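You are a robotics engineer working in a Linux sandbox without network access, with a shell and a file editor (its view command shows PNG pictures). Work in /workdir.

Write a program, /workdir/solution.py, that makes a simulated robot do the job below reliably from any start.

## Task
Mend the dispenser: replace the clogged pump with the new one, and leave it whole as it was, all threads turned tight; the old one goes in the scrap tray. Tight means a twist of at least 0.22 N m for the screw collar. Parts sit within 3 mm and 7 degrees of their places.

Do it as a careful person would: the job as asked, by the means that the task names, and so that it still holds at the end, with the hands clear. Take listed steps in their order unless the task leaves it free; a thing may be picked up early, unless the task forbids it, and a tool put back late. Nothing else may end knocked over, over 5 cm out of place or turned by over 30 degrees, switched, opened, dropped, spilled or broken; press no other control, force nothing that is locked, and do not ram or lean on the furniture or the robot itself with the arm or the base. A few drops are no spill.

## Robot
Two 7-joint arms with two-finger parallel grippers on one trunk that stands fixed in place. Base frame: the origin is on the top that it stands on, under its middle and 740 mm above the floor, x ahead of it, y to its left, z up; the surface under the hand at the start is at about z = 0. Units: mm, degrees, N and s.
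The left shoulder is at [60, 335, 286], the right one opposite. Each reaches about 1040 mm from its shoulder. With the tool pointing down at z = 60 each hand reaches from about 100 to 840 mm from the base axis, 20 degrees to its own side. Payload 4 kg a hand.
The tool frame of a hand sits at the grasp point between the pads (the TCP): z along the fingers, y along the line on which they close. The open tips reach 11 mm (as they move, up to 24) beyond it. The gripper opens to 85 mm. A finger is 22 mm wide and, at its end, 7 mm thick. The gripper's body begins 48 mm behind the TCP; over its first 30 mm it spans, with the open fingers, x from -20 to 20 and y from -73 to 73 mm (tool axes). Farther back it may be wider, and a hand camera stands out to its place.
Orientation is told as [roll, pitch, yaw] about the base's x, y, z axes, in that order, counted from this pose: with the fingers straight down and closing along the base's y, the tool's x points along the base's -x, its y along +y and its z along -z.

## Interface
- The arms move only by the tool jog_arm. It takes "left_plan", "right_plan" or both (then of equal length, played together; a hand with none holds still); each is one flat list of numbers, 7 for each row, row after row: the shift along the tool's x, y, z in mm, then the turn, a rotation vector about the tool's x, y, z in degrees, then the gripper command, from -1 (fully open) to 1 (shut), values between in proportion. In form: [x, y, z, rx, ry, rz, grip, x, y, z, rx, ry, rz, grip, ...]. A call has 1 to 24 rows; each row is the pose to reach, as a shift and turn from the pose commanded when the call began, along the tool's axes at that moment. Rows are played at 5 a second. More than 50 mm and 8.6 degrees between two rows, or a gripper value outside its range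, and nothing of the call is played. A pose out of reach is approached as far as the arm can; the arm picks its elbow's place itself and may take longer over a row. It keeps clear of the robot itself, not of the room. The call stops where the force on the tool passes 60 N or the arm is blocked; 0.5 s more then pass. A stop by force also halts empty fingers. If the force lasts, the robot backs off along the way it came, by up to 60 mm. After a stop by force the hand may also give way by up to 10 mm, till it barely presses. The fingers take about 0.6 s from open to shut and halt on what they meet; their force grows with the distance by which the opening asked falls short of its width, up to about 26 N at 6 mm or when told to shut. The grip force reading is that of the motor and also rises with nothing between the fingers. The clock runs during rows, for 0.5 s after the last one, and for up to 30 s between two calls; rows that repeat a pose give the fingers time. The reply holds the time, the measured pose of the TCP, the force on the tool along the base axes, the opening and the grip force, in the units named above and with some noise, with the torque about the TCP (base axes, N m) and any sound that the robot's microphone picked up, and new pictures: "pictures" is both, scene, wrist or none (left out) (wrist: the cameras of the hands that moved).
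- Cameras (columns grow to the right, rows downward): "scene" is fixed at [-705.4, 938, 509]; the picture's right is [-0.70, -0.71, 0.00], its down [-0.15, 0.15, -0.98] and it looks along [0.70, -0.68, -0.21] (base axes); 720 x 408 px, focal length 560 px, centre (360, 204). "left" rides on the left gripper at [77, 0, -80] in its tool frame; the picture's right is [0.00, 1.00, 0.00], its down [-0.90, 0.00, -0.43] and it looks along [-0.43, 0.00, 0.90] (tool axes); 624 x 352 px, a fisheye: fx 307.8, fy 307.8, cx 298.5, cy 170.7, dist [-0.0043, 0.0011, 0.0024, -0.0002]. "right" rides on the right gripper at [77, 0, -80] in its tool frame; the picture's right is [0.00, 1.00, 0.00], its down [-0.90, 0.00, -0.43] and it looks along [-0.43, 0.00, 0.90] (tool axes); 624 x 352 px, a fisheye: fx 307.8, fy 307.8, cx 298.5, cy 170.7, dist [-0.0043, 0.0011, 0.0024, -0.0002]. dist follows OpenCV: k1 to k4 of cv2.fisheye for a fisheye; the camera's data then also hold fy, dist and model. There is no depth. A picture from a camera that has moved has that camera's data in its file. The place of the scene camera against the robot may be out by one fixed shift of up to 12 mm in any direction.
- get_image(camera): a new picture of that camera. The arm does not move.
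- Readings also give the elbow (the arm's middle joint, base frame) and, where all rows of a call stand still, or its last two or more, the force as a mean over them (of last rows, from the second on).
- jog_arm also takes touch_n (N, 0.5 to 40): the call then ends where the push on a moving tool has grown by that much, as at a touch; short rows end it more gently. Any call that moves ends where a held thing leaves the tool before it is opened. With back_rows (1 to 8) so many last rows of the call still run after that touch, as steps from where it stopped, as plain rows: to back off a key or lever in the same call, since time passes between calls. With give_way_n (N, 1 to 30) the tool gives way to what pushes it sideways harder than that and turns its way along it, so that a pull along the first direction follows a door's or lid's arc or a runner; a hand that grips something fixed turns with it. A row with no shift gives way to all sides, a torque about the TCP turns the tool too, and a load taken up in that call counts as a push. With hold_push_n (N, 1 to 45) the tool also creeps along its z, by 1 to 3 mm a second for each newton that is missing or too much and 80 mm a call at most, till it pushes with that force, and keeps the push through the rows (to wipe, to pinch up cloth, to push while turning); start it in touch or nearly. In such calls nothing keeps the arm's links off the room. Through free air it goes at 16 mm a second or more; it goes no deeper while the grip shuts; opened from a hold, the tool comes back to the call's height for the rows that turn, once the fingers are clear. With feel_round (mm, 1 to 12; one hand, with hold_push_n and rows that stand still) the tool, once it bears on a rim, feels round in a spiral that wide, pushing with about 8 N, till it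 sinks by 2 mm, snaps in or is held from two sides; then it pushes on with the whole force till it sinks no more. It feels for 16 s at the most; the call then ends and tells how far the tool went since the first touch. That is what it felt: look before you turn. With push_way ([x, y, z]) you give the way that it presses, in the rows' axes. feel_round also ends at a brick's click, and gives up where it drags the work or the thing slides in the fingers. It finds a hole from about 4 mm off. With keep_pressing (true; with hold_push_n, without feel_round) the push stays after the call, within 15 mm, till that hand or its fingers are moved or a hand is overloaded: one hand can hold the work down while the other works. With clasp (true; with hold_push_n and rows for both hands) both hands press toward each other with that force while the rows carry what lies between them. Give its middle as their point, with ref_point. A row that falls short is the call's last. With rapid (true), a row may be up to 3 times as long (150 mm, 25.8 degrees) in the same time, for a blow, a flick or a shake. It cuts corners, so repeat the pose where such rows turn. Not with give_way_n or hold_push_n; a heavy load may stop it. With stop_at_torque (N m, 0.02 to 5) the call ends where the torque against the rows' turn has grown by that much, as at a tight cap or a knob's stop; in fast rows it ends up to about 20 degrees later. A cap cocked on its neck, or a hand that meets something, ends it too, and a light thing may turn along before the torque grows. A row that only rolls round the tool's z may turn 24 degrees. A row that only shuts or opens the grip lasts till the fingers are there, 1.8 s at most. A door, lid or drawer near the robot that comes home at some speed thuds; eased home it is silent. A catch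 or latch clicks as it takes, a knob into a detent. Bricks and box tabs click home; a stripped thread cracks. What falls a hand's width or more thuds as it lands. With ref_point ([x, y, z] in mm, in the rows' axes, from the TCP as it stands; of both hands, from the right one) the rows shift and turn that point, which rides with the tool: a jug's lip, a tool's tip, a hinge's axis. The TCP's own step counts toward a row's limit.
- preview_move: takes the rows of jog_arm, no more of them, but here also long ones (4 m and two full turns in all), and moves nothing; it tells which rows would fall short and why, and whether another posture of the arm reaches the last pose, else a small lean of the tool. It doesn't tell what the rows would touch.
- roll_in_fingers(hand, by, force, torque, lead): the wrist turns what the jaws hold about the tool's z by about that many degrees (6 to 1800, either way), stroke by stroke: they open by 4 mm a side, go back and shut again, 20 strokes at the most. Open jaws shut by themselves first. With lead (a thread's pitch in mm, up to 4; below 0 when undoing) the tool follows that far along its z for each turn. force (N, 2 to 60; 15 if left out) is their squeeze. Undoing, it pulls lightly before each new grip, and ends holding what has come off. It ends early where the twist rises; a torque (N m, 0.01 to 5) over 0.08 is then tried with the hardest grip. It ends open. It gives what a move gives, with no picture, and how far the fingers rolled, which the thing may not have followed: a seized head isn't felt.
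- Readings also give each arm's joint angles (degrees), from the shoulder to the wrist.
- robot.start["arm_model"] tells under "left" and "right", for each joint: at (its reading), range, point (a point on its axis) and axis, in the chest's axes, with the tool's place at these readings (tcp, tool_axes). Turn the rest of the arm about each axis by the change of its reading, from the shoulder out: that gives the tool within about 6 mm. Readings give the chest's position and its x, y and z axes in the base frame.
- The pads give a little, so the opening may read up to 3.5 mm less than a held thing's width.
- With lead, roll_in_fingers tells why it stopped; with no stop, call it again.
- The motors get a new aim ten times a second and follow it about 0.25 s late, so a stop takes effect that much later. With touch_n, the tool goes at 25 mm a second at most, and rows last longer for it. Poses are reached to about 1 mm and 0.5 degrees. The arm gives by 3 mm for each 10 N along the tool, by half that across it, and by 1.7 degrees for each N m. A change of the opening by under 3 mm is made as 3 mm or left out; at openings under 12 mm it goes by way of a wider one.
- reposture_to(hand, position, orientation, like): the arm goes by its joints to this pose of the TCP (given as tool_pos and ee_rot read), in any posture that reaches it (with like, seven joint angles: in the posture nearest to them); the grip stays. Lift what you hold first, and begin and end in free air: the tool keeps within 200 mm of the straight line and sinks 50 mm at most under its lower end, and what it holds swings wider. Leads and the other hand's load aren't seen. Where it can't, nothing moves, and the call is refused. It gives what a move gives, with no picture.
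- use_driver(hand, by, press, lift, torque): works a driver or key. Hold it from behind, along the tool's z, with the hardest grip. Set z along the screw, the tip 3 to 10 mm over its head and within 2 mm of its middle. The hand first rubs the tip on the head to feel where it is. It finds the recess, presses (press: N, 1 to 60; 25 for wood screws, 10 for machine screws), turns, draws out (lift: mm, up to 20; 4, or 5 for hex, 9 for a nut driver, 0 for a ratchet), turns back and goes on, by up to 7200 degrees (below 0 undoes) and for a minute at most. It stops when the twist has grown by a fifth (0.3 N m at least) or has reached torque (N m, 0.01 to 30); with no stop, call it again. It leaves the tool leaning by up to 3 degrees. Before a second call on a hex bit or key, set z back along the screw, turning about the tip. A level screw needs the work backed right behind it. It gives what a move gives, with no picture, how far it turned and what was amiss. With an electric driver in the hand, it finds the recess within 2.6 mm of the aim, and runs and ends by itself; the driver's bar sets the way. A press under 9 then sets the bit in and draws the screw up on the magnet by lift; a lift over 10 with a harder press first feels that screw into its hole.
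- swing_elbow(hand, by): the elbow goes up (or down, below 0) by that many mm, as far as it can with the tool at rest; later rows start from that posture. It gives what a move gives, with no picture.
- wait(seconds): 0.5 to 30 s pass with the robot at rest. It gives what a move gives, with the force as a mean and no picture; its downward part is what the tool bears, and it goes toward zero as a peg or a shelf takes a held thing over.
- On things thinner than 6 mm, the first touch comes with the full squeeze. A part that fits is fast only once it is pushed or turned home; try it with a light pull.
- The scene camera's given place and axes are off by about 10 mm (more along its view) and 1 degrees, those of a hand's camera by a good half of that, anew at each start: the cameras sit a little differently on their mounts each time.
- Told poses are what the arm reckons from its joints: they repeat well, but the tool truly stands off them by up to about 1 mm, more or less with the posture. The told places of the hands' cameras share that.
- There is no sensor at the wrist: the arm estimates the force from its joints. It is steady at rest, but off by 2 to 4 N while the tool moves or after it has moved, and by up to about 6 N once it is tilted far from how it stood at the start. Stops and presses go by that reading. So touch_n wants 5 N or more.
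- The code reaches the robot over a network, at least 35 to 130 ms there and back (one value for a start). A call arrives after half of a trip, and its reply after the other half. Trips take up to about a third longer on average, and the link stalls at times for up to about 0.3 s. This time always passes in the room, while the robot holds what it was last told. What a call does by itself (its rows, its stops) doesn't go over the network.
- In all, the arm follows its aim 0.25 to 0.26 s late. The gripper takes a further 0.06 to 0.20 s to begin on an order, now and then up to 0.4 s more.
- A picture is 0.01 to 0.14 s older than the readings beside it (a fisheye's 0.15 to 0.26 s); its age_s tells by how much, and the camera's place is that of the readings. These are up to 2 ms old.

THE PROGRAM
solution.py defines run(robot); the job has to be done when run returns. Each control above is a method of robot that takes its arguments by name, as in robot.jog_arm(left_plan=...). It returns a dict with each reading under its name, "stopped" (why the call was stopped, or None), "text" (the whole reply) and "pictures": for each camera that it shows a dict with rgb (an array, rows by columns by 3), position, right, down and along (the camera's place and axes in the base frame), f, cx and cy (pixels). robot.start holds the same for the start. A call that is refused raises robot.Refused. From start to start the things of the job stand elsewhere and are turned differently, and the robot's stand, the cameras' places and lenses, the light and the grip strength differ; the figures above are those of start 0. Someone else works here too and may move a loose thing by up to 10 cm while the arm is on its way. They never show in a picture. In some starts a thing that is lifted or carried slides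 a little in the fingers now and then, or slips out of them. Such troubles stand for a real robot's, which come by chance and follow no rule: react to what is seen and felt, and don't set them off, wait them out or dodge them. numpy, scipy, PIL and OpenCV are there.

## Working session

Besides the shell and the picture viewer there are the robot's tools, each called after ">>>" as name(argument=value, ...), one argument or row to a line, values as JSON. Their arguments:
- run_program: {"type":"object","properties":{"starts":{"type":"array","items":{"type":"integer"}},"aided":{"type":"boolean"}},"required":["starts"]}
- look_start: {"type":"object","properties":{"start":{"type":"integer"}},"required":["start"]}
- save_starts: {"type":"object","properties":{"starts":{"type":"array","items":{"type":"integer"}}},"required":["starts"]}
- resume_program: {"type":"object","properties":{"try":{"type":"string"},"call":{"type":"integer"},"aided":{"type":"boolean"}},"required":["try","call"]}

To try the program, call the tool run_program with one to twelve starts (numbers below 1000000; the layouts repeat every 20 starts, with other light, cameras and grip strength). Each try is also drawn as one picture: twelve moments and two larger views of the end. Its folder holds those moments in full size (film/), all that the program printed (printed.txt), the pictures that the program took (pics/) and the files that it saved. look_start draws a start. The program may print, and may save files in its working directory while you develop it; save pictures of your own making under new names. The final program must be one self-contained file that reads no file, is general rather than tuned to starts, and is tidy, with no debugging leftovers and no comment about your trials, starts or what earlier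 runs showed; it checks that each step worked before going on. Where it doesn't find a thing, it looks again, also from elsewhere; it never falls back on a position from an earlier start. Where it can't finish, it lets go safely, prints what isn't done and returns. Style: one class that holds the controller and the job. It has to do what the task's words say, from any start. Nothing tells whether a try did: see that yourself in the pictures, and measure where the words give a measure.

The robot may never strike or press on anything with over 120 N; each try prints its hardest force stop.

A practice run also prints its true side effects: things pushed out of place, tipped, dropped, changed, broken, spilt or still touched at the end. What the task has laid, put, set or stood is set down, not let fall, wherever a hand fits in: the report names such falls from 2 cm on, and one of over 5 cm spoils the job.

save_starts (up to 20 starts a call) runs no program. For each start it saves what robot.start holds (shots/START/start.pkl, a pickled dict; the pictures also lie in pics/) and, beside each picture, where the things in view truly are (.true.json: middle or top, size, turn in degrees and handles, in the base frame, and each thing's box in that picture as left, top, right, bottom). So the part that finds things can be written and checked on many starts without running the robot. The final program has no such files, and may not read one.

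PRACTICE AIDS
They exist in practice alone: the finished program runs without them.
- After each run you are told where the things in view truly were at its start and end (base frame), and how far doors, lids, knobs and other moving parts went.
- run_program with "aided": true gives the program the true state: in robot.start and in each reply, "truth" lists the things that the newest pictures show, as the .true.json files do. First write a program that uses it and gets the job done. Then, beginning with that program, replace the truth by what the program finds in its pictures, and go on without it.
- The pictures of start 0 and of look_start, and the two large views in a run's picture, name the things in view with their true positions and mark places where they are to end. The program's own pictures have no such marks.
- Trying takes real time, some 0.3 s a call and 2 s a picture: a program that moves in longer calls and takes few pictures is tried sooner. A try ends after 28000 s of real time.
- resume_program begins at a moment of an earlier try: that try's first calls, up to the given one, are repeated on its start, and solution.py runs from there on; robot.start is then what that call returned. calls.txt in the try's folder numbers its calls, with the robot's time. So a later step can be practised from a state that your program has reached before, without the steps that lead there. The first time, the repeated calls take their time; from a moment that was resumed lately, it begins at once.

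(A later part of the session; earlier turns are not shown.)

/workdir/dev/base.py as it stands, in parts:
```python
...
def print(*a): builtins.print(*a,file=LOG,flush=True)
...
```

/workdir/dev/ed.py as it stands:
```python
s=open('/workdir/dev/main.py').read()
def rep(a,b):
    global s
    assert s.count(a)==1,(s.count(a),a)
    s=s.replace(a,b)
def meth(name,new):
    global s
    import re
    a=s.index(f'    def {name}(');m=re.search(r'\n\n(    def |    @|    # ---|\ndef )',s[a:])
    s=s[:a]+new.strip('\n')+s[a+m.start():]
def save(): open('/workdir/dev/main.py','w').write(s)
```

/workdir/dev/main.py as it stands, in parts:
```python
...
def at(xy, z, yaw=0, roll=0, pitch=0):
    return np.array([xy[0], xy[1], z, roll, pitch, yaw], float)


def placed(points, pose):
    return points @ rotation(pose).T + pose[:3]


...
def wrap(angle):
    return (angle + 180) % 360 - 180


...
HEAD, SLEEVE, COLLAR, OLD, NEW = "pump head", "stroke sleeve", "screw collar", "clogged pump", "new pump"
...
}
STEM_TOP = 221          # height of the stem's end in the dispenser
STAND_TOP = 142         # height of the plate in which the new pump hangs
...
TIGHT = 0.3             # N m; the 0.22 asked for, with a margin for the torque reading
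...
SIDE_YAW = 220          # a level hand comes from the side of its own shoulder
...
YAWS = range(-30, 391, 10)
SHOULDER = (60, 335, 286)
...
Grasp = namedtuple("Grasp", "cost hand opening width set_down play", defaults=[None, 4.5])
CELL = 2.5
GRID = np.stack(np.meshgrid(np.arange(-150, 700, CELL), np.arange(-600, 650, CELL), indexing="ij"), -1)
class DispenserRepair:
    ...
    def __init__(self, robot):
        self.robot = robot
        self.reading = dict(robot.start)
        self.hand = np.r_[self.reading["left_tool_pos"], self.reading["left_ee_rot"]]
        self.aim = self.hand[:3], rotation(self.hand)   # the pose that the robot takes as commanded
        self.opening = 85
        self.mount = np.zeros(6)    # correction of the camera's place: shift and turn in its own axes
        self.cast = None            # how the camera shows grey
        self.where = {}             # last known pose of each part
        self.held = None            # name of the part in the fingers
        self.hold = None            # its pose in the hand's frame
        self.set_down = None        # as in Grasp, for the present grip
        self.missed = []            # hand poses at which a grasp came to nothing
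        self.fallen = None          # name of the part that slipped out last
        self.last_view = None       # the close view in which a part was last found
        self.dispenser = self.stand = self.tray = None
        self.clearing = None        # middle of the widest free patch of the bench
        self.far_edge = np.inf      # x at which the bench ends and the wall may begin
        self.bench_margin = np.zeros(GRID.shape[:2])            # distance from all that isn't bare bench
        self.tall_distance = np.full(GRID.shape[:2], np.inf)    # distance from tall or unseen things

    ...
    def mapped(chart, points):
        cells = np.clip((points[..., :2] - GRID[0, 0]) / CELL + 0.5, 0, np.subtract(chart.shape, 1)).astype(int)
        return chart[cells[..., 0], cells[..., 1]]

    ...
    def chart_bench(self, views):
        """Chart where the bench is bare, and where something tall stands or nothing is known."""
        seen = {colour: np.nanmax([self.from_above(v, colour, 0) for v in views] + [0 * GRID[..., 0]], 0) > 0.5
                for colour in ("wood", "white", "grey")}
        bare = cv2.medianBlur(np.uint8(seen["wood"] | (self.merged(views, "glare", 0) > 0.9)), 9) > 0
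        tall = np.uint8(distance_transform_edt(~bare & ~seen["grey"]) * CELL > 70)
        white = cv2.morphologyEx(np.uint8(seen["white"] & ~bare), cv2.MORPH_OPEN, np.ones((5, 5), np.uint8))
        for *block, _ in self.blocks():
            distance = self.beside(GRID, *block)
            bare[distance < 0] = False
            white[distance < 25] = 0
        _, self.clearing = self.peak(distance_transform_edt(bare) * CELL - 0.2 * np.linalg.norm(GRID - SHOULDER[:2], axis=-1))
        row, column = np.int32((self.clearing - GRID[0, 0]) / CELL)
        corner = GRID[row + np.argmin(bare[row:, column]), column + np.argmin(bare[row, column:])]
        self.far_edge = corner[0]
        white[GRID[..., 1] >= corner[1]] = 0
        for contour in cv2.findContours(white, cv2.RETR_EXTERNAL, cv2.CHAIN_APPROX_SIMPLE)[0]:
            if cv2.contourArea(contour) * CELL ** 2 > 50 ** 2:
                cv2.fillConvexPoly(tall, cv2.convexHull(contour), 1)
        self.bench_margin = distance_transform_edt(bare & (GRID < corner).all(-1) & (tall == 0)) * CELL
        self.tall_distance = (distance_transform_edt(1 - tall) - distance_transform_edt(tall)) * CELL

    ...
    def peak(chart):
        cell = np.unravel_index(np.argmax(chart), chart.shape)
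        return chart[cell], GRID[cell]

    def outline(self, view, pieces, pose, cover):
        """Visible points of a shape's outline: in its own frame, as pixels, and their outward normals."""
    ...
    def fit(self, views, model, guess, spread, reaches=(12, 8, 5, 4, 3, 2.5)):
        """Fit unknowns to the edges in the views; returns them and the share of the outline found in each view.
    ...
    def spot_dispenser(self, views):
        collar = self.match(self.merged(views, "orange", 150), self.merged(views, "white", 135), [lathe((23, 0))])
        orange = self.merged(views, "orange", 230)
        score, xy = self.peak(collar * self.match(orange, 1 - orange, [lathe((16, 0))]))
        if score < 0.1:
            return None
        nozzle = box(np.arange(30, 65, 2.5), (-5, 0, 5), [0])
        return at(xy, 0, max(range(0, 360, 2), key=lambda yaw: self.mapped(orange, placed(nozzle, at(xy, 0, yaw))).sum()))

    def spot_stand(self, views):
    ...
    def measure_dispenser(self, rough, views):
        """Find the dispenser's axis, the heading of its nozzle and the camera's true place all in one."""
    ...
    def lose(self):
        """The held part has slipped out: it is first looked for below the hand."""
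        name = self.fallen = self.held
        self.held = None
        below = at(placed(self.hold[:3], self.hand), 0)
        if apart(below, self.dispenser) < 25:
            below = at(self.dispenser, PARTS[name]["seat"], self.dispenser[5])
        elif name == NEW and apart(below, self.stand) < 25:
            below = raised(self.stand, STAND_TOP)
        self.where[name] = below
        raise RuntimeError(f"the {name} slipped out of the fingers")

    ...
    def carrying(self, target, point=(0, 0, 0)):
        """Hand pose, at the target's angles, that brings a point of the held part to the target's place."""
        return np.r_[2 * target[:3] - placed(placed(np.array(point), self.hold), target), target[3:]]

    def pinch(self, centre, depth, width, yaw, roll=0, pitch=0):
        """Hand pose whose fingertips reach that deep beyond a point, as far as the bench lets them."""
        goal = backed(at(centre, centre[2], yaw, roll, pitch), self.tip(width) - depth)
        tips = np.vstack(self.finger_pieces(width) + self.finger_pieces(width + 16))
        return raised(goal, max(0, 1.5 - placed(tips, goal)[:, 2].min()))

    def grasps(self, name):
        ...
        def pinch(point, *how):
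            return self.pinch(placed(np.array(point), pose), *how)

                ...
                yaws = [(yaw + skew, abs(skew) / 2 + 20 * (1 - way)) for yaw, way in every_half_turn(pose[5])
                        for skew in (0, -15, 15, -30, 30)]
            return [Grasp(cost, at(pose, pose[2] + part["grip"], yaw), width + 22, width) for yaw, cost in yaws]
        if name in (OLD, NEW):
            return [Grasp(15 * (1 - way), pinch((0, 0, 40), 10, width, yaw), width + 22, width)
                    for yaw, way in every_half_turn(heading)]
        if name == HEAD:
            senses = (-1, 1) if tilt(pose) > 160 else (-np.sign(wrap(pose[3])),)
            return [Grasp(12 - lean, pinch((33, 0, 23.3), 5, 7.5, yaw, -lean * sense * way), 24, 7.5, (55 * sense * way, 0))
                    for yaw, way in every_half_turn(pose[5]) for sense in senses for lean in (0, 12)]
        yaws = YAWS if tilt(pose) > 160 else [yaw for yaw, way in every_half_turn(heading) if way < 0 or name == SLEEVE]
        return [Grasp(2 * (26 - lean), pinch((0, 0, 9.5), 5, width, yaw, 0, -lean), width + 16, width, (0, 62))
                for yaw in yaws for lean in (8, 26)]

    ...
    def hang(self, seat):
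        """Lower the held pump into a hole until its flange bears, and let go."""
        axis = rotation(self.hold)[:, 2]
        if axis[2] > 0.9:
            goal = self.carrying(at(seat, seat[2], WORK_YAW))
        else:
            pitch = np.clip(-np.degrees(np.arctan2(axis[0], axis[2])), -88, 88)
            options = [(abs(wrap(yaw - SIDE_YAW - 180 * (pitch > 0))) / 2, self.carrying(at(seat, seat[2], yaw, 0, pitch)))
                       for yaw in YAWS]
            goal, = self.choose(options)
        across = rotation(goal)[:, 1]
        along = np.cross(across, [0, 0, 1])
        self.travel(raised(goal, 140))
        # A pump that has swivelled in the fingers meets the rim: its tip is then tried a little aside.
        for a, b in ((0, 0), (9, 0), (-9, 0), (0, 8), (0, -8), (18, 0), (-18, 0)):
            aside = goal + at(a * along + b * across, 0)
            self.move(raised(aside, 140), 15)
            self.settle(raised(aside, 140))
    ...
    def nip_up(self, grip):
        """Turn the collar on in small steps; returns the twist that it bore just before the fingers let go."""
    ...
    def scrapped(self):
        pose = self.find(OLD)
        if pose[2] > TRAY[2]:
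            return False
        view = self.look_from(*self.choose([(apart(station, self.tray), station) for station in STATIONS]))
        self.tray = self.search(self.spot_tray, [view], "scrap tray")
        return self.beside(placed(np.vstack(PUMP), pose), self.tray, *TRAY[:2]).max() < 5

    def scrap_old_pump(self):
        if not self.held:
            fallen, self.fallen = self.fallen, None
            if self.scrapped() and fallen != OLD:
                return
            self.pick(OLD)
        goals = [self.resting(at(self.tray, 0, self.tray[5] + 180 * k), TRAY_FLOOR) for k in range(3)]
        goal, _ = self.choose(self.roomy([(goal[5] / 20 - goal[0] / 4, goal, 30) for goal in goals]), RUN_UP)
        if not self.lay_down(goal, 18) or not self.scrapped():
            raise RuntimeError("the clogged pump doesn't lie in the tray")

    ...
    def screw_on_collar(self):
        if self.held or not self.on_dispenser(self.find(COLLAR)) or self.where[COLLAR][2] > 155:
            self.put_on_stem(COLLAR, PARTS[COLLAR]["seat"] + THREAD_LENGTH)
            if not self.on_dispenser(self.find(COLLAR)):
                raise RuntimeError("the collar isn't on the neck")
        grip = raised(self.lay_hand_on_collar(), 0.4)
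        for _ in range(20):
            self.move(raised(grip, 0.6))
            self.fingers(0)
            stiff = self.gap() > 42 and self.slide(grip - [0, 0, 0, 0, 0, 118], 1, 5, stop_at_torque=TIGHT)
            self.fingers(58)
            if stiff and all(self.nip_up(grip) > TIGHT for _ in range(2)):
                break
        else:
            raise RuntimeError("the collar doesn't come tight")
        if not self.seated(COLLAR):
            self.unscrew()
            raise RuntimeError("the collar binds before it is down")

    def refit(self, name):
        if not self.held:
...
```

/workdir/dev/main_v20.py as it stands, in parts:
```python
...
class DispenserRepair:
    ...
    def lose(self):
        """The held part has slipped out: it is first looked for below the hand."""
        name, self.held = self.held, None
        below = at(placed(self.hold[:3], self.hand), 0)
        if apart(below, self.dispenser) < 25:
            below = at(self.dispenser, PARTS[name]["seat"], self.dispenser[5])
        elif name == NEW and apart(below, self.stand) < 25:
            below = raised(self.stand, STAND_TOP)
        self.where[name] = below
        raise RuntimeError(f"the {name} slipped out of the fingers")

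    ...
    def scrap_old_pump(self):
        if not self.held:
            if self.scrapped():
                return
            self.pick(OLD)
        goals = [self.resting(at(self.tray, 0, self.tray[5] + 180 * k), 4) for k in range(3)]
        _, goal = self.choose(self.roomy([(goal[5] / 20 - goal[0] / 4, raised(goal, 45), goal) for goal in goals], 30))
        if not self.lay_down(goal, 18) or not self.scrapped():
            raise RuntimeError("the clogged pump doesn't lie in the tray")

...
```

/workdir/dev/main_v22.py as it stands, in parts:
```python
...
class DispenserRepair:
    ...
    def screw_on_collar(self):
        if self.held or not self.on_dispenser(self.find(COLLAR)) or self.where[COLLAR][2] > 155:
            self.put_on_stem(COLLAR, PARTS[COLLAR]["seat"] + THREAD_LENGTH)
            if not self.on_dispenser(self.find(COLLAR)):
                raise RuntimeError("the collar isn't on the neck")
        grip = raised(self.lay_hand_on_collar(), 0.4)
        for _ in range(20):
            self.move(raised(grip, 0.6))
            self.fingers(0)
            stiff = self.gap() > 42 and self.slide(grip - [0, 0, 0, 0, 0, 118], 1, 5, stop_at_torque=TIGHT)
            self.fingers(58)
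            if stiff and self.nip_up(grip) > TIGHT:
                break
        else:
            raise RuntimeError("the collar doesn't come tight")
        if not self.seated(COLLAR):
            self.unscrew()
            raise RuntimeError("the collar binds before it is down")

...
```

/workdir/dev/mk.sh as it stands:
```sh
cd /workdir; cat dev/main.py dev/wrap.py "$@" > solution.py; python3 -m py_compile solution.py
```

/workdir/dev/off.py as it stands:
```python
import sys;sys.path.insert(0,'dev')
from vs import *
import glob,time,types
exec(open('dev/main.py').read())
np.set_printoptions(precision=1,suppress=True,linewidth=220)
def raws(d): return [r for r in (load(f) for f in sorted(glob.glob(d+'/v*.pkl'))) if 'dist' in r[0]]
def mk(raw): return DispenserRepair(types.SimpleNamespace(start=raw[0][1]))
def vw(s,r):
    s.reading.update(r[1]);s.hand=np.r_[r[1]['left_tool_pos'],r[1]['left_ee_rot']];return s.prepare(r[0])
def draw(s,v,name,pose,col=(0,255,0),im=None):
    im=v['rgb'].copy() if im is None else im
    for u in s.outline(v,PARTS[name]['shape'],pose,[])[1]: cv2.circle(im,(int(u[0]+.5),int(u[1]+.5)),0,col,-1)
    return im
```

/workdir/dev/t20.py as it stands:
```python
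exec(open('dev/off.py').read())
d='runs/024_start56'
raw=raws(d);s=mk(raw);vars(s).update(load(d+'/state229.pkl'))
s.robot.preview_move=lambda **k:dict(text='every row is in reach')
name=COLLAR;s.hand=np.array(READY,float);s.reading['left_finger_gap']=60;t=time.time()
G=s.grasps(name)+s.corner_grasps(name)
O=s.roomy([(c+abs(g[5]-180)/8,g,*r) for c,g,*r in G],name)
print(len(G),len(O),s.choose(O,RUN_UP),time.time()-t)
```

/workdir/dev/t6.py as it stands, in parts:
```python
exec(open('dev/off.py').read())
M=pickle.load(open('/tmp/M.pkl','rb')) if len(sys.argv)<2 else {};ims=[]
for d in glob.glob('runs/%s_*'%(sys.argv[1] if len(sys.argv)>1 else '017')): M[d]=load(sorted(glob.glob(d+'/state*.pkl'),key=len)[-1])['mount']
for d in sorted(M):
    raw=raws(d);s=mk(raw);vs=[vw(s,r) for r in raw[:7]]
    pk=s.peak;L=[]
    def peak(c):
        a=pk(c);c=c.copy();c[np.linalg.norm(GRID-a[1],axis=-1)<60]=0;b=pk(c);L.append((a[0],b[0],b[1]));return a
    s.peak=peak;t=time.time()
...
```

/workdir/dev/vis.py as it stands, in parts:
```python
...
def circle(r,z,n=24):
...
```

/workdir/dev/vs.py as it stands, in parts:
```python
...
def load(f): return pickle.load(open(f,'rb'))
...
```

View /workdir/runs/025_start67/film.png

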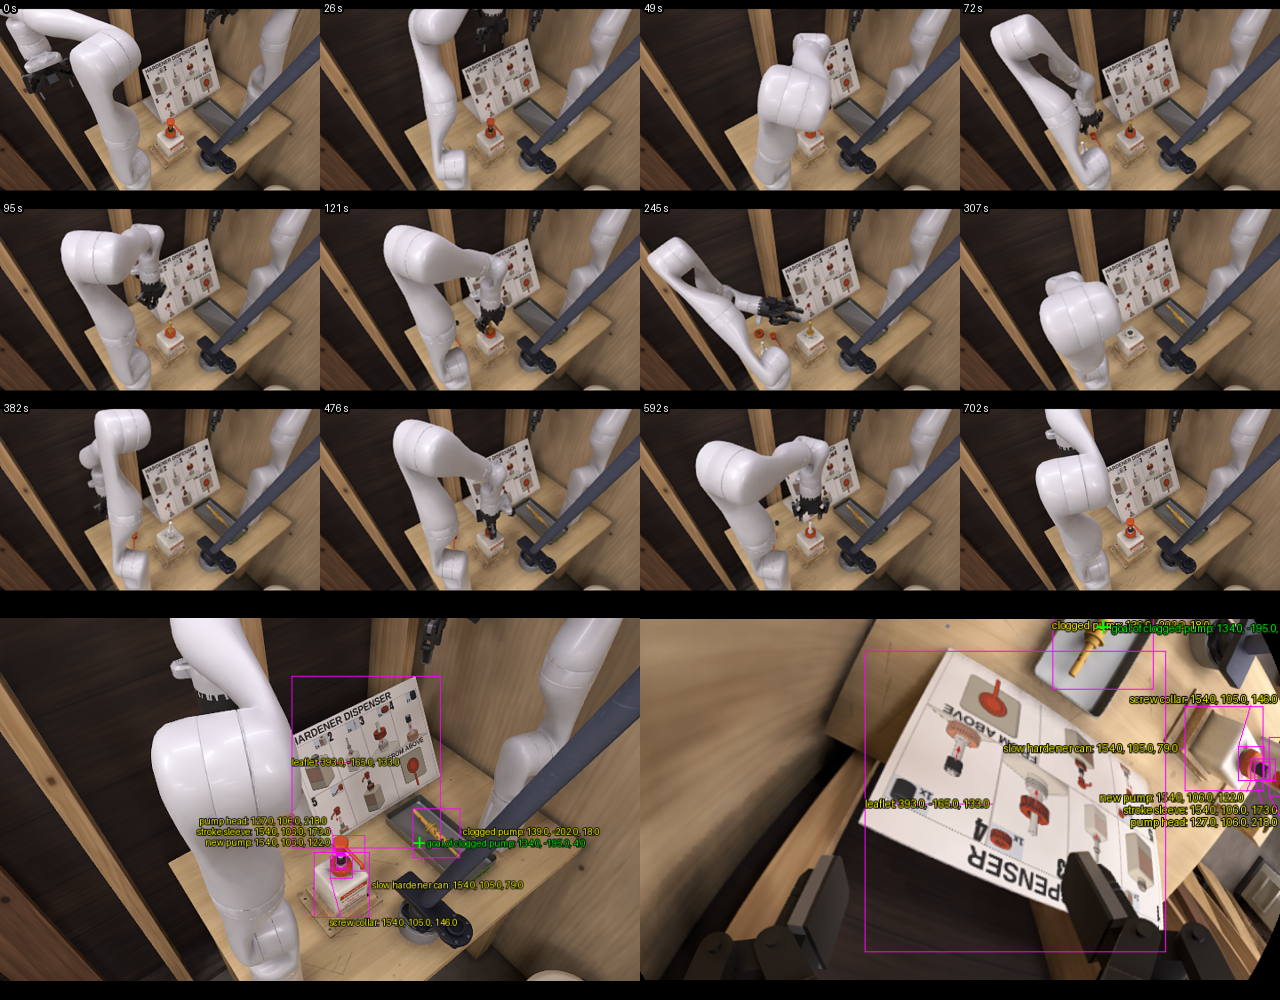

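```bash
cd /workdir && python3 - <<'E'
exec(open('dev/ed.py').read())
rep('''        _, self.clearing = self.peak(distance_transform_edt(bare) * CELL - 0.2 * np.linalg.norm(GRID - SHOULDER[:2], axis=-1))
''','''        stretch = np.linalg.norm(GRID - SHOULDER[:2], axis=-1)
        _, self.clearing = self.peak(distance_transform_edt(bare) * CELL - 0.2 * stretch)
''')
rep('''        return at(xy, 0, max(range(0, 360, 2), key=lambda yaw: self.mapped(orange, placed(nozzle, at(xy, 0, yaw))).sum()))
''','''        poses = [at(xy, 0, yaw) for yaw in range(0, 360, 2)]
        return max(poses, key=lambda pose: self.mapped(orange, placed(nozzle, pose)).sum())
''')
rep('''            return [Grasp(12 - lean, pinch((33, 0, 23.3), 5, 7.5, yaw, -lean * sense * way), 24, 7.5, (55 * sense * way, 0))
''','''            return [Grasp(12 - lean, pinch(NOZZLE_MIDDLE, 5, NOZZLE_WIDTH, yaw, -lean * sense * way), 24,
                          NOZZLE_WIDTH, (55 * sense * way, 0))
''')
rep('''STEM_TOP = 221 ''','''NOZZLE_MIDDLE, NOZZLE_WIDTH = (33, 0, 23.3), 7.5
STEM_TOP = 221 ''')
rep('''            options = [(abs(wrap(yaw - SIDE_YAW - 180 * (pitch > 0))) / 2, self.carrying(at(seat, seat[2], yaw, 0, pitch)))
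                       for yaw in YAWS]
''','''            wish = SIDE_YAW + 180 * (pitch > 0)
            options = [(abs(wrap(yaw - wish)), self.carrying(at(seat, seat[2], yaw, 0, pitch))) for yaw in YAWS]
''')
rep('''        self.fallen = None          # name of the part that slipped out last
''','')
rep('''        name = self.fallen = self.held
        self.held = None
''','''        name, self.held = self.held, None
''')
rep('''            fallen, self.fallen = self.fallen, None
            if self.scrapped() and fallen != OLD:
''','''            if self.scrapped():
''')
rep('''            if stiff and all(self.nip_up(grip) > TIGHT for _ in range(2)):
                break
''','''            if stiff and self.nip_up(grip) > TIGHT:
                twist = self.nip_up(grip)   # the torque reading is rough, so it has to tell the same twice
                if twist > TIGHT:
                    break
''')
rep('''            raise RuntimeError("the collar binds before it is down")
''','''            raise RuntimeError("the collar binds before it is down")
        print(f"The collar is tightened to {twist:.2f} N m.")
''')
save()
E
awk 'length>120{print FNR": "$0}' dev/main.py; grep -n "fallen\b" dev/main.py; grep -nE "truth|open\(|pickle|import " dev/main.py; cp dev/main.py solution.py; python3 -m py_compile solution.py && python3 dev/t20.py && timeout 300 python3 dev/t6.py 022 2>&1 | tail -4 | cut -c1-200
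```

```text
789:        """Ways to take the part for its use or, if it has fallen over, to stand it up."""
843:        that has fallen is first fetched into the open and stood up."""
7:from collections import namedtuple
8:from itertools import product
10:import cv2
11:import numpy as np
12:from scipy.ndimage import distance_transform_edt, map_coordinates
13:from scipy.spatial.transform import Rotation
256 36 (array([241.4, 140.9,  38. ,   0. , -30. , 180. ]), 57, 47, (0, -30), 23.5) 0.17128229141235352
022_start44 [195. 305.] [ 137.5 -195.     0. ] 0.46/0.00 0.89/0.44 0.74/0.50 [365.  217.5] 505.0 1.5
022_start45 [195. 305.] [ 140. -195.    0.] 0.46/0.01 0.62/0.41 0.75/0.52 [365. 210.] 507.5 1.5
022_start46 [195.  302.5] [ 135.  -197.5    0. ] 0.32/0.01 0.82/0.41 0.80/0.52 [365. 215.] 505.0 1.6
022_start47 [195.  302.5] [ 140.  -197.5    0. ] 0.43/0.00 0.75/0.45 0.67/0.47 [367.5 217.5] 507.5 1.6
```

>>> run_program(
  starts=[70,71,72,73,74,75,76,77,78,79,80,81],
)

```text
start 70: the program ran to its end; ended at 593 s after 355 calls; force stops 0; side effects: none; picture: runs/026_start70/film.png
truly, at the start (base frame, mm): new pump middle [194.0, 305.0, 116.0], turned -90.0 degrees; stroke sleeve middle [154.0, 105.0, 173.0], turned -90.0 degrees; pump head middle [127.0, 105.0, 218.0], turned -90.0 degrees; screw collar middle [154.0, 105.0, 146.0], turned -90.0 degrees; clogged pump middle [154.0, 105.0, 123.0], turned -90.0 degrees; scrap tray top [134.0, -195.0, 4.0], turned -90.0 degrees; leaflet middle [393.0, -165.0, 133.0], turned -90.0 degrees
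truly, at the end (base frame, mm): new pump middle [154.0, 105.0, 122.0], turned -148.0 degrees; stroke sleeve middle [154.0, 106.0, 173.0], turned -60.0 degrees; pump head middle [127.0, 105.0, 218.0], turned -90.0 degrees; screw collar middle [154.0, 105.0, 146.0], turned -13.0 degrees; clogged pump middle [141.0, -195.0, 18.0], turned 86.0 degrees; scrap tray top [134.0, -195.0, 4.0], turned -90.0 degrees; leaflet middle [393.0, -165.0, 133.0], turned -90.0 degrees; slow hardener can middle [154.0, 105.0, 79.0], turned -91.0 degrees
The collar is tightened to 0.72 N m.
The dispenser is mended.

start 71: the program ran to its end; ended at 598 s after 357 calls; force stops 0; side effects: none; picture: runs/026_start71/film.png
truly, at the start (base frame, mm): new pump middle [194.0, 305.0, 116.0], turned -90.0 degrees; stroke sleeve middle [154.0, 105.0, 173.0], turned -90.0 degrees; pump head middle [127.0, 105.0, 218.0], turned -90.0 degrees; screw collar middle [154.0, 105.0, 146.0], turned -90.0 degrees; clogged pump middle [154.0, 105.0, 123.0], turned -90.0 degrees; scrap tray top [134.0, -195.0, 4.0], turned -90.0 degrees; leaflet middle [393.0, -165.0, 133.0], turned -90.0 degrees
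truly, at the end (base frame, mm): new pump middle [154.0, 105.0, 122.0], turned 115.0 degrees; stroke sleeve middle [154.0, 105.0, 173.0], turned -90.0 degrees; pump head middle [128.0, 105.0, 218.0], turned -90.0 degrees; screw collar middle [154.0, 105.0, 146.0], turned -71.0 degrees; clogged pump middle [141.0, -195.0, 18.0], turned 86.0 degrees; scrap tray top [134.0, -195.0, 4.0], turned -90.0 degrees; leaflet middle [393.0, -165.0, 133.0], turned -90.0 degrees; slow hardener can middle [154.0, 105.0, 79.0], turned -91.0 degrees
The collar is tightened to 0.59 N m.
The dispenser is mended.

start 72: the program ran to its end; ended at 731 s after 446 calls; force stops 0; side effects: none; picture: runs/026_start72/film.png
truly, at the start (base frame, mm): new pump middle [194.0, 305.0, 116.0], turned -90.0 degrees; stroke sleeve middle [154.0, 105.0, 173.0], turned -90.0 degrees; pump head middle [127.0, 105.0, 218.0], turned -90.0 degrees; screw collar middle [154.0, 105.0, 146.0], turned -90.0 degrees; clogged pump middle [154.0, 105.0, 123.0], turned -90.0 degrees; scrap tray top [134.0, -195.0, 4.0], turned -90.0 degrees; leaflet middle [393.0, -165.0, 133.0], turned -90.0 degrees
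truly, at the end (base frame, mm): new pump middle [154.0, 104.0, 122.0], turned -88.0 degrees; stroke sleeve middle [154.0, 104.0, 173.0], turned -60.0 degrees; pump head middle [127.0, 105.0, 218.0], turned -90.0 degrees; screw collar middle [154.0, 105.0, 146.0], turned -26.0 degrees; clogged pump middle [138.0, -202.0, 18.0], turned 86.0 degrees; scrap tray top [134.0, -195.0, 4.0], turned -90.0 degrees; leaflet middle [393.0, -165.0, 133.0], turned -90.0 degrees; slow hardener can middle [154.0, 105.0, 79.0], turned -91.0 degrees
Trying again: the hand did not reach [153. 106. 197.]: out of reach.
The collar is tightened to 0.55 N m.
The dispenser is mended.

start 73: the program ran to its end; ended at 940 s after 623 calls; force stops 0; side effects: none; picture: runs/026_start73/film.png
truly, at the start (base frame, mm): new pump middle [194.0, 305.0, 116.0], turned -90.0 degrees; stroke sleeve middle [154.0, 105.0, 173.0], turned -90.0 degrees; pump head middle [127.0, 105.0, 218.0], turned -90.0 degrees; screw collar middle [154.0, 105.0, 146.0], turned -90.0 degrees; clogged pump middle [154.0, 105.0, 123.0], turned -90.0 degrees; scrap tray top [134.0, -195.0, 4.0], turned -90.0 degrees; leaflet middle [393.0, -165.0, 133.0], turned -90.0 degrees; slow hardener can middle [154.0, 105.0, 79.0], turned -90.0 degrees
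truly, at the end (base frame, mm): new pump middle [154.0, 104.0, 122.0], turned -171.0 degrees; stroke sleeve middle [154.0, 105.0, 173.0], turned 156.0 degrees; pump head middle [127.0, 105.0, 218.0], turned -91.0 degrees; screw collar middle [154.0, 105.0, 146.0], turned 174.0 degrees; clogged pump middle [135.0, -198.0, 18.0], turned 86.0 degrees; scrap tray top [134.0, -195.0, 4.0], turned -90.0 degrees; leaflet middle [393.0, -165.0, 133.0], turned -90.0 degrees; slow hardener can middle [154.0, 105.0, 79.0], turned -91.0 degrees
Trying again: the stroke sleeve slipped out of the fingers.
The collar is tightened to 0.60 N m.
Trying again: the pump head doesn't sit as it did.
The dispenser is mended.

start 74: the program ran to its end; ended at 633 s after 373 calls; force stops 0; side effects: none; picture: runs/026_start74/film.png
truly, at the start (base frame, mm): new pump middle [194.0, 305.0, 116.0], turned -90.0 degrees; stroke sleeve middle [154.0, 105.0, 173.0], turned -90.0 degrees; pump head middle [127.0, 105.0, 218.0], turned -90.0 degrees; screw collar middle [154.0, 105.0, 146.0], turned -90.0 degrees; clogged pump middle [154.0, 105.0, 123.0], turned -90.0 degrees; scrap tray top [134.0, -195.0, 4.0], turned -90.0 degrees; leaflet middle [393.0, -165.0, 133.0], turned -90.0 degrees
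truly, at the end (base frame, mm): new pump middle [154.0, 105.0, 122.0], turned 142.0 degrees; stroke sleeve middle [154.0, 105.0, 173.0], turned -60.0 degrees; pump head middle [127.0, 105.0, 218.0], turned -89.0 degrees; screw collar middle [154.0, 105.0, 146.0], turned 83.0 degrees; clogged pump middle [141.0, -190.0, 18.0], turned 83.0 degrees; scrap tray top [134.0, -195.0, 4.0], turned -90.0 degrees; leaflet middle [393.0, -165.0, 133.0], turned -90.0 degrees; slow hardener can middle [154.0, 105.0, 79.0], turned -91.0 degrees
The collar is tightened to 0.61 N m.
The dispenser is mended.

start 75: the program ran to its end; ended at 657 s after 390 calls; force stops 0; side effects: none; picture: runs/026_start75/film.png
truly, at the start (base frame, mm): new pump middle [194.0, 305.0, 116.0], turned -90.0 degrees; stroke sleeve middle [154.0, 105.0, 173.0], turned -90.0 degrees; pump head middle [127.0, 105.0, 218.0], turned -90.0 degrees; screw collar middle [154.0, 105.0, 146.0], turned -90.0 degrees; clogged pump middle [154.0, 105.0, 123.0], turned -90.0 degrees; scrap tray top [134.0, -195.0, 4.0], turned -90.0 degrees; leaflet middle [393.0, -165.0, 133.0], turned -90.0 degrees
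truly, at the end (base frame, mm): new pump middle [154.0, 105.0, 122.0], turned -133.0 degrees; stroke sleeve middle [154.0, 105.0, 173.0], turned -44.0 degrees; pump head middle [127.0, 105.0, 218.0], turned -90.0 degrees; screw collar middle [154.0, 105.0, 146.0], turned -115.0 degrees; clogged pump middle [137.0, -202.0, 18.0], turned 86.0 degrees; scrap tray top [134.0, -195.0, 4.0], turned -90.0 degrees; leaflet middle [393.0, -165.0, 133.0], turned -90.0 degrees; slow hardener can middle [154.0, 105.0, 79.0], turned -91.0 degrees
The collar is tightened to 0.54 N m.
The dispenser is mended.

start 76: the program ran to its end; ended at 697 s after 424 calls; force stops 0; side effects: none; picture: runs/026_start76/film.png
truly, at the start (base frame, mm): new pump middle [194.0, 305.0, 116.0], turned -90.0 degrees; stroke sleeve middle [154.0, 105.0, 173.0], turned -90.0 degrees; pump head middle [127.0, 105.0, 218.0], turned -90.0 degrees; screw collar middle [154.0, 105.0, 146.0], turned -90.0 degrees; clogged pump middle [154.0, 105.0, 123.0], turned -90.0 degrees; scrap tray top [134.0, -195.0, 4.0], turned -90.0 degrees; leaflet middle [393.0, -165.0, 133.0], turned -90.0 degrees
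truly, at the end (base frame, mm): new pump middle [154.0, 104.0, 122.0], turned -127.0 degrees; stroke sleeve middle [154.0, 104.0, 173.0], turned -71.0 degrees; pump head middle [127.0, 104.0, 218.0], turned -90.0 degrees; screw collar middle [154.0, 105.0, 146.0], turned -118.0 degrees; clogged pump middle [136.0, -198.0, 18.0], turned 86.0 degrees; scrap tray top [134.0, -195.0, 4.0], turned -90.0 degrees; leaflet middle [393.0, -165.0, 133.0], turned -90.0 degrees; slow hardener can middle [154.0, 105.0, 79.0], turned -91.0 degrees
The collar is tightened to 0.69 N m.
Trying again: the pump head doesn't sit as it did.
The dispenser is mended.

start 77: the program ran to its end; ended at 677 s after 429 calls; force stops 0; side effects: none; picture: runs/026_start77/film.png
truly, at the start (base frame, mm): new pump middle [194.0, 305.0, 116.0], turned -90.0 degrees; stroke sleeve middle [154.0, 105.0, 173.0], turned -90.0 degrees; pump head middle [127.0, 105.0, 218.0], turned -90.0 degrees; screw collar middle [154.0, 105.0, 146.0], turned -90.0 degrees; clogged pump middle [154.0, 105.0, 123.0], turned -90.0 degrees; scrap tray top [134.0, -195.0, 4.0], turned -90.0 degrees; leaflet middle [393.0, -165.0, 133.0], turned -90.0 degrees
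truly, at the end (base frame, mm): new pump middle [154.0, 106.0, 122.0], turned -100.0 degrees; stroke sleeve middle [155.0, 106.0, 173.0], turned -61.0 degrees; pump head middle [127.0, 106.0, 218.0], turned -90.0 degrees; screw collar middle [154.0, 105.0, 146.0], turned -29.0 degrees; clogged pump middle [136.0, -190.0, 18.0], turned 83.0 degrees; scrap tray top [134.0, -195.0, 4.0], turned -90.0 degrees; leaflet middle [393.0, -165.0, 133.0], turned -90.0 degrees; slow hardener can middle [154.0, 105.0, 79.0], turned -91.0 degrees
Trying again: the dispenser's outline doesn't match.
Trying again: the dispenser's outline doesn't match.
The collar is tightened to 0.64 N m.
The dispenser is mended.

start 78: the program ran to its end; ended at 645 s after 383 calls; force stops 0; side effects: none; picture: runs/026_start78/film.png
truly, at the start (base frame, mm): new pump middle [194.0, 305.0, 116.0], turned -90.0 degrees; stroke sleeve middle [154.0, 105.0, 173.0], turned -90.0 degrees; pump head middle [127.0, 105.0, 218.0], turned -90.0 degrees; screw collar middle [154.0, 105.0, 146.0], turned -90.0 degrees; clogged pump middle [154.0, 105.0, 123.0], turned -90.0 degrees; scrap tray top [134.0, -195.0, 4.0], turned -90.0 degrees; leaflet middle [393.0, -165.0, 133.0], turned -90.0 degrees; slow hardener can middle [154.0, 105.0, 79.0], turned -90.0 degrees
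truly, at the end (base frame, mm): new pump middle [155.0, 105.0, 122.0], turned -95.0 degrees; stroke sleeve middle [155.0, 105.0, 173.0], turned -72.0 degrees; pump head middle [128.0, 105.0, 218.0], turned -90.0 degrees; screw collar middle [154.0, 105.0, 146.0], turned -114.0 degrees; clogged pump middle [138.0, -202.0, 18.0], turned 86.0 degrees; scrap tray top [134.0, -195.0, 4.0], turned -90.0 degrees; leaflet middle [393.0, -165.0, 133.0], turned -90.0 degrees; slow hardener can middle [154.0, 105.0, 79.0], turned -91.0 degrees
The collar is tightened to 0.68 N m.
The dispenser is mended.

start 79: the program ran to its end; ended at 651 s after 381 calls; force stops 0; side effects: none; picture: runs/026_start79/film.png
truly, at the start (base frame, mm): new pump middle [194.0, 305.0, 116.0], turned -90.0 degrees; stroke sleeve middle [154.0, 105.0, 173.0], turned -90.0 degrees; pump head middle [127.0, 105.0, 218.0], turned -90.0 degrees; screw collar middle [154.0, 105.0, 146.0], turned -90.0 degrees; clogged pump middle [154.0, 105.0, 123.0], turned -90.0 degrees; scrap tray top [134.0, -195.0, 4.0], turned -90.0 degrees; leaflet middle [393.0, -165.0, 133.0], turned -90.0 degrees
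truly, at the end (base frame, mm): new pump middle [155.0, 105.0, 122.0], turned 151.0 degrees; stroke sleeve middle [154.0, 105.0, 173.0], turned -75.0 degrees; pump head middle [128.0, 105.0, 218.0], turned -90.0 degrees; screw collar middle [154.0, 105.0, 146.0], turned -118.0 degrees; clogged pump middle [139.0, -189.0, 18.0], turned 83.0 degrees; scrap tray top [134.0, -195.0, 4.0], turned -90.0 degrees; leaflet middle [393.0, -165.0, 133.0], turned -90.0 degrees; slow hardener can middle [154.0, 105.0, 79.0], turned -91.0 degrees
The collar is tightened to 0.55 N m.
The dispenser is mended.

start 80: the program ran to its end; ended at 617 s after 371 calls; force stops 0; side effects: none; picture: runs/026_start80/film.png
truly, at the start (base frame, mm): new pump middle [194.0, 305.0, 116.0], turned -90.0 degrees; stroke sleeve middle [154.0, 105.0, 173.0], turned -90.0 degrees; pump head middle [127.0, 105.0, 218.0], turned -90.0 degrees; screw collar middle [154.0, 105.0, 146.0], turned -90.0 degrees; clogged pump middle [154.0, 105.0, 123.0], turned -90.0 degrees; scrap tray top [134.0, -195.0, 4.0], turned -90.0 degrees; leaflet middle [382.0, -186.0, 133.0], turned -90.0 degrees
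truly, at the end (base frame, mm): new pump middle [154.0, 105.0, 122.0], turned 140.0 degrees; stroke sleeve middle [154.0, 104.0, 173.0], turned -71.0 degrees; pump head middle [128.0, 105.0, 218.0], turned -91.0 degrees; screw collar middle [154.0, 105.0, 146.0], turned -114.0 degrees; clogged pump middle [136.0, -199.0, 18.0], turned 87.0 degrees; scrap tray top [134.0, -195.0, 4.0], turned -90.0 degrees; leaflet middle [382.0, -186.0, 133.0], turned -90.0 degrees; slow hardener can middle [154.0, 105.0, 79.0], turned -91.0 degrees
The collar is tightened to 0.50 N m.
The dispenser is mended.

start 81: the program ran to its end; ended at 612 s after 378 calls; force stops 0; side effects: none; picture: runs/026_start81/film.png
truly, at the start (base frame, mm): new pump middle [194.0, 305.0, 116.0], turned -90.0 degrees; stroke sleeve middle [154.0, 105.0, 173.0], turned -90.0 degrees; pump head middle [127.0, 105.0, 218.0], turned -90.0 degrees; screw collar middle [154.0, 105.0, 146.0], turned -90.0 degrees; clogged pump middle [154.0, 105.0, 123.0], turned -90.0 degrees; scrap tray top [134.0, -195.0, 4.0], turned -90.0 degrees; leaflet middle [387.0, -141.0, 133.0], turned -89.0 degrees
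truly, at the end (base frame, mm): new pump middle [154.0, 105.0, 122.0], turned -163.0 degrees; stroke sleeve middle [153.0, 106.0, 173.0], turned -45.0 degrees; pump head middle [127.0, 105.0, 218.0], turned -90.0 degrees; screw collar middle [154.0, 105.0, 146.0], turned -2.0 degrees; clogged pump middle [138.0, -198.0, 18.0], turned 86.0 degrees; scrap tray top [134.0, -195.0, 4.0], turned -90.0 degrees; leaflet middle [387.0, -141.0, 133.0], turned -89.0 degrees; slow hardener can middle [154.0, 105.0, 79.0], turned -91.0 degrees
The collar is tightened to 0.74 N m.
The dispenser is mended.
```

```bash
cd /workdir && cp dev/main.py dev/main_v26.py; ls runs/026_start77 runs/026_start77/pics | head -24; head -c 700 runs/026_start77/pics/$(ls runs/026_start77/pics | grep json | sed -n 5p); echo; grep -n -i "roll_in" runs/026_start72/calls.txt | cut -c1-300; sed -n 84,100p runs/026_start72/calls.txt | cut -c1-220
```

```text
runs/026_start77:
calls.txt
film
film.png
pics
printed.txt
solution.py

runs/026_start77/pics:
000_left.json
000_left.png
000_right.json
000_right.png
000_scene.json
000_scene.png
008_left.json
008_left.png
012_left.json
012_left.png
015_left.json
015_left.png
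019_left.json
019_left.png
023_left.json
{"position": [275.4, 229.3, 498.5], "right": [-0.0041, -1.0, -0.0025], "down": [-0.905, 0.0027, 0.4253], "along": [-0.4253, 0.004, -0.905], "f": 307.8, "cx": 298.5, "cy": 170.7, "fy": 307.8, "dist": [-0.0043, 0.0011, 0.0024, -0.0002], "model": "fisheye", "age_s": 0.2}
87:87 196.2 s roll_in_fingers
84 119.5 s jog_arm
85 121.3 s jog_arm
86 126.3 s jog_arm
87 196.2 s roll_in_fingers
88 198.2 s jog_arm
89 199.4 s jog_arm
90 200.4 s jog_arm
91 200.6 s preview_move
92 202.0 s jog_arm
93 205.1 s jog_arm
94 207.5 s jog_arm
95 209.4 s jog_arm
96 210.7 s jog_arm
97 211.1 s preview_move
98 212.4 s jog_arm
99 215.2 s jog_arm
100 217.4 s jog_arm
```

```bash
cd /workdir && sh dev/mk.sh; grep -n "reposture" runs/026_start72/calls.txt runs/026_start73/calls.txt
```

```text
runs/026_start72/calls.txt:1:1 5.4 s reposture_to
runs/026_start72/calls.txt:3:3 13.6 s reposture_to
runs/026_start72/calls.txt:305:305 560.4 s reposture_to
runs/026_start72/calls.txt:446:446 730.9 s reposture_to
runs/026_start73/calls.txt:1:1 6.1 s reposture_to
runs/026_start73/calls.txt:3:3 16.1 s reposture_to
runs/026_start73/calls.txt:72:72 108.6 s reposture_to
runs/026_start73/calls.txt:595:595 907.0 s reposture_to
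runs/026_start73/calls.txt:623:623 940.5 s reposture_to
```

>>> run_program(
  starts=[72,73,77],
  aided=true,
)

```text
start 72: the program ran to its end; ended at 696 s after 428 calls; force stops 0; side effects: none; picture: runs/027_start72/film.png
truly, at the start (base frame, mm): new pump middle [194.0, 305.0, 116.0], turned -90.0 degrees; stroke sleeve middle [154.0, 105.0, 173.0], turned -90.0 degrees; pump head middle [127.0, 105.0, 218.0], turned -90.0 degrees; screw collar middle [154.0, 105.0, 146.0], turned -90.0 degrees; clogged pump middle [154.0, 105.0, 123.0], turned -90.0 degrees; scrap tray top [134.0, -195.0, 4.0], turned -90.0 degrees; leaflet middle [393.0, -165.0, 133.0], turned -90.0 degrees
truly, at the end (base frame, mm): new pump middle [155.0, 105.0, 122.0], turned -177.0 degrees; stroke sleeve middle [155.0, 105.0, 173.0], turned -40.0 degrees; pump head middle [128.0, 105.0, 218.0], turned -90.0 degrees; screw collar middle [154.0, 105.0, 146.0], turned -28.0 degrees; clogged pump middle [138.0, -199.0, 18.0], turned 86.0 degrees; scrap tray top [134.0, -195.0, 4.0], turned -90.0 degrees; leaflet middle [393.0, -165.0, 133.0], turned -90.0 degrees; slow hardener can middle [154.0, 105.0, 79.0], turned -91.0 degrees
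The collar is tightened to 0.66 N m.
The dispenser is mended.

start 73: the program ran to its end; ended at 677 s after 412 calls; force stops 0; side effects: none; picture: runs/027_start73/film.png
truly, at the start (base frame, mm): new pump middle [194.0, 305.0, 116.0], turned -90.0 degrees; stroke sleeve middle [154.0, 105.0, 173.0], turned -90.0 degrees; pump head middle [127.0, 105.0, 218.0], turned -90.0 degrees; screw collar middle [154.0, 105.0, 146.0], turned -90.0 degrees; clogged pump middle [154.0, 105.0, 123.0], turned -90.0 degrees; scrap tray top [134.0, -195.0, 4.0], turned -90.0 degrees; leaflet middle [393.0, -165.0, 133.0], turned -90.0 degrees; slow hardener can middle [154.0, 105.0, 79.0], turned -90.0 degrees
truly, at the end (base frame, mm): new pump middle [154.0, 105.0, 122.0], turned 142.0 degrees; stroke sleeve middle [155.0, 105.0, 173.0], turned -60.0 degrees; pump head middle [127.0, 105.0, 218.0], turned -91.0 degrees; screw collar middle [154.0, 105.0, 146.0], turned -82.0 degrees; clogged pump middle [136.0, -190.0, 18.0], turned 83.0 degrees; scrap tray top [134.0, -195.0, 4.0], turned -90.0 degrees; leaflet middle [393.0, -165.0, 133.0], turned -90.0 degrees; slow hardener can middle [154.0, 105.0, 79.0], turned -91.0 degrees
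The collar is tightened to 0.65 N m.
Trying again: the pump head doesn't sit as it did.
The dispenser is mended.

start 77: the program ran to its end; ended at 714 s after 474 calls; force stops 0; side effects: none; picture: runs/027_start77/film.png
truly, at the start (base frame, mm): new pump middle [194.0, 305.0, 116.0], turned -90.0 degrees; stroke sleeve middle [154.0, 105.0, 173.0], turned -90.0 degrees; pump head middle [127.0, 105.0, 218.0], turned -90.0 degrees; screw collar middle [154.0, 105.0, 146.0], turned -90.0 degrees; clogged pump middle [154.0, 105.0, 123.0], turned -90.0 degrees; scrap tray top [134.0, -195.0, 4.0], turned -90.0 degrees; leaflet middle [393.0, -165.0, 133.0], turned -90.0 degrees
truly, at the end (base frame, mm): new pump middle [155.0, 105.0, 122.0], turned -121.0 degrees; stroke sleeve middle [154.0, 104.0, 173.0], turned -41.0 degrees; pump head middle [128.0, 105.0, 218.0], turned -90.0 degrees; screw collar middle [154.0, 105.0, 146.0], turned -25.0 degrees; clogged pump middle [137.0, -190.0, 18.0], turned 83.0 degrees; scrap tray top [134.0, -195.0, 4.0], turned -90.0 degrees; leaflet middle [393.0, -165.0, 133.0], turned -90.0 degrees; slow hardener can middle [154.0, 105.0, 79.0], turned -91.0 degrees
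Trying again: the dispenser's outline doesn't match.
Trying again: the dispenser's outline doesn't match.
The collar is tightened to 0.59 N m.
The dispenser is mended.
```

```bash
cd /workdir && cp dev/main.py solution.py; grep "spot_disp\|measure_disp\|!!" runs/027_start77/log.txt | cut -c1-220; sed -n 292,306p runs/026_start72/calls.txt | tr '\n' ';'; echo; cat > dev/t21.py <<'E'
exec(open('dev/off.py').read())
from PIL import Image
d='runs/027_start77';rs=[load(f'{d}/v{k:03d}.pkl') for k in range(1,8)];s=mk(rs);V=[vw(s,r) for r in rs]
rough=s.spot_dispenser(V[:4]);fit=s.fit;K={}
def spy(views,model,guess,*a):
    x,sh=fit(views,model,guess,*a);K.update(x=x,model=model,guess=np.array(guess));print(x,sh.round(2).tolist());return x,sh
s.fit=spy
try: s.measure_dispenser(rough,V[4:]+V[1:3])
except RuntimeError as e: print(e)
ims=[]
for v in V[4:]+V[1:4]:
    im=v['rgb'].copy()
    for x,col in((K['guess'],(0,0,255)),(K['x'],(0,255,0))):
        s.mount,shapes=K['model'](x)
        for pieces,c,pose,cover in shapes:
            for u in s.outline(v,pieces,pose,cover)[1]: cv2.circle(im,(int(u[0]+.5),int(u[1]+.5)),0,col,-1)
    ims.append(im)
Image.fromarray(np.hstack([np.vstack(ims[:3]),np.vstack(ims[3:])])).save('/tmp/b.png')
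E
python3 dev/t21.py
```

```text
 - spot_dispenser [] -> [160.   97.5   0.    0.    0.   44. ] cpu 0.3
!! survey the dispenser's outline doesn't match
 - spot_dispenser [] -> [160.   97.5   0.    0.    0.   44. ] cpu 0.3
!! survey the dispenser's outline doesn't match
 - spot_dispenser [] -> [160.   97.5   0.    0.    0.  166. ] cpu 0.3
 - measure_dispenser [array([160. ,  97.5,   0. ,   0. ,   0. , 166. ])] -> [154.6 104.3   0.    0.    0.  179.7] mount [ -1.5   3.4 -16.6  -0.3  -0.5   0.3] cpu 0.2
292 543.0 s jog_arm;293 543.8 s jog_arm;294 546.1 s jog_arm;295 547.1 s jog_arm;296 548.9 s jog_arm;297 549.7 s jog_arm;298 550.5 s jog_arm;299 552.6 s jog_arm;300 553.7 s jog_arm;301 553.9 s preview_move;302 554.9 s jog_arm;303 555.8 s jog_arm;304 557.8 s jog_arm;305 560.4 s reposture_to;306 560.6 s preview_move;
[154.4 104.4  21.6  -1.4 203.6  -1.7   3.4 -16.8  -0.3  -0.4   0.2] [0.58, 0.63, 0.53, 0.71, 0.61]
the dispenser's outline doesn't match
```

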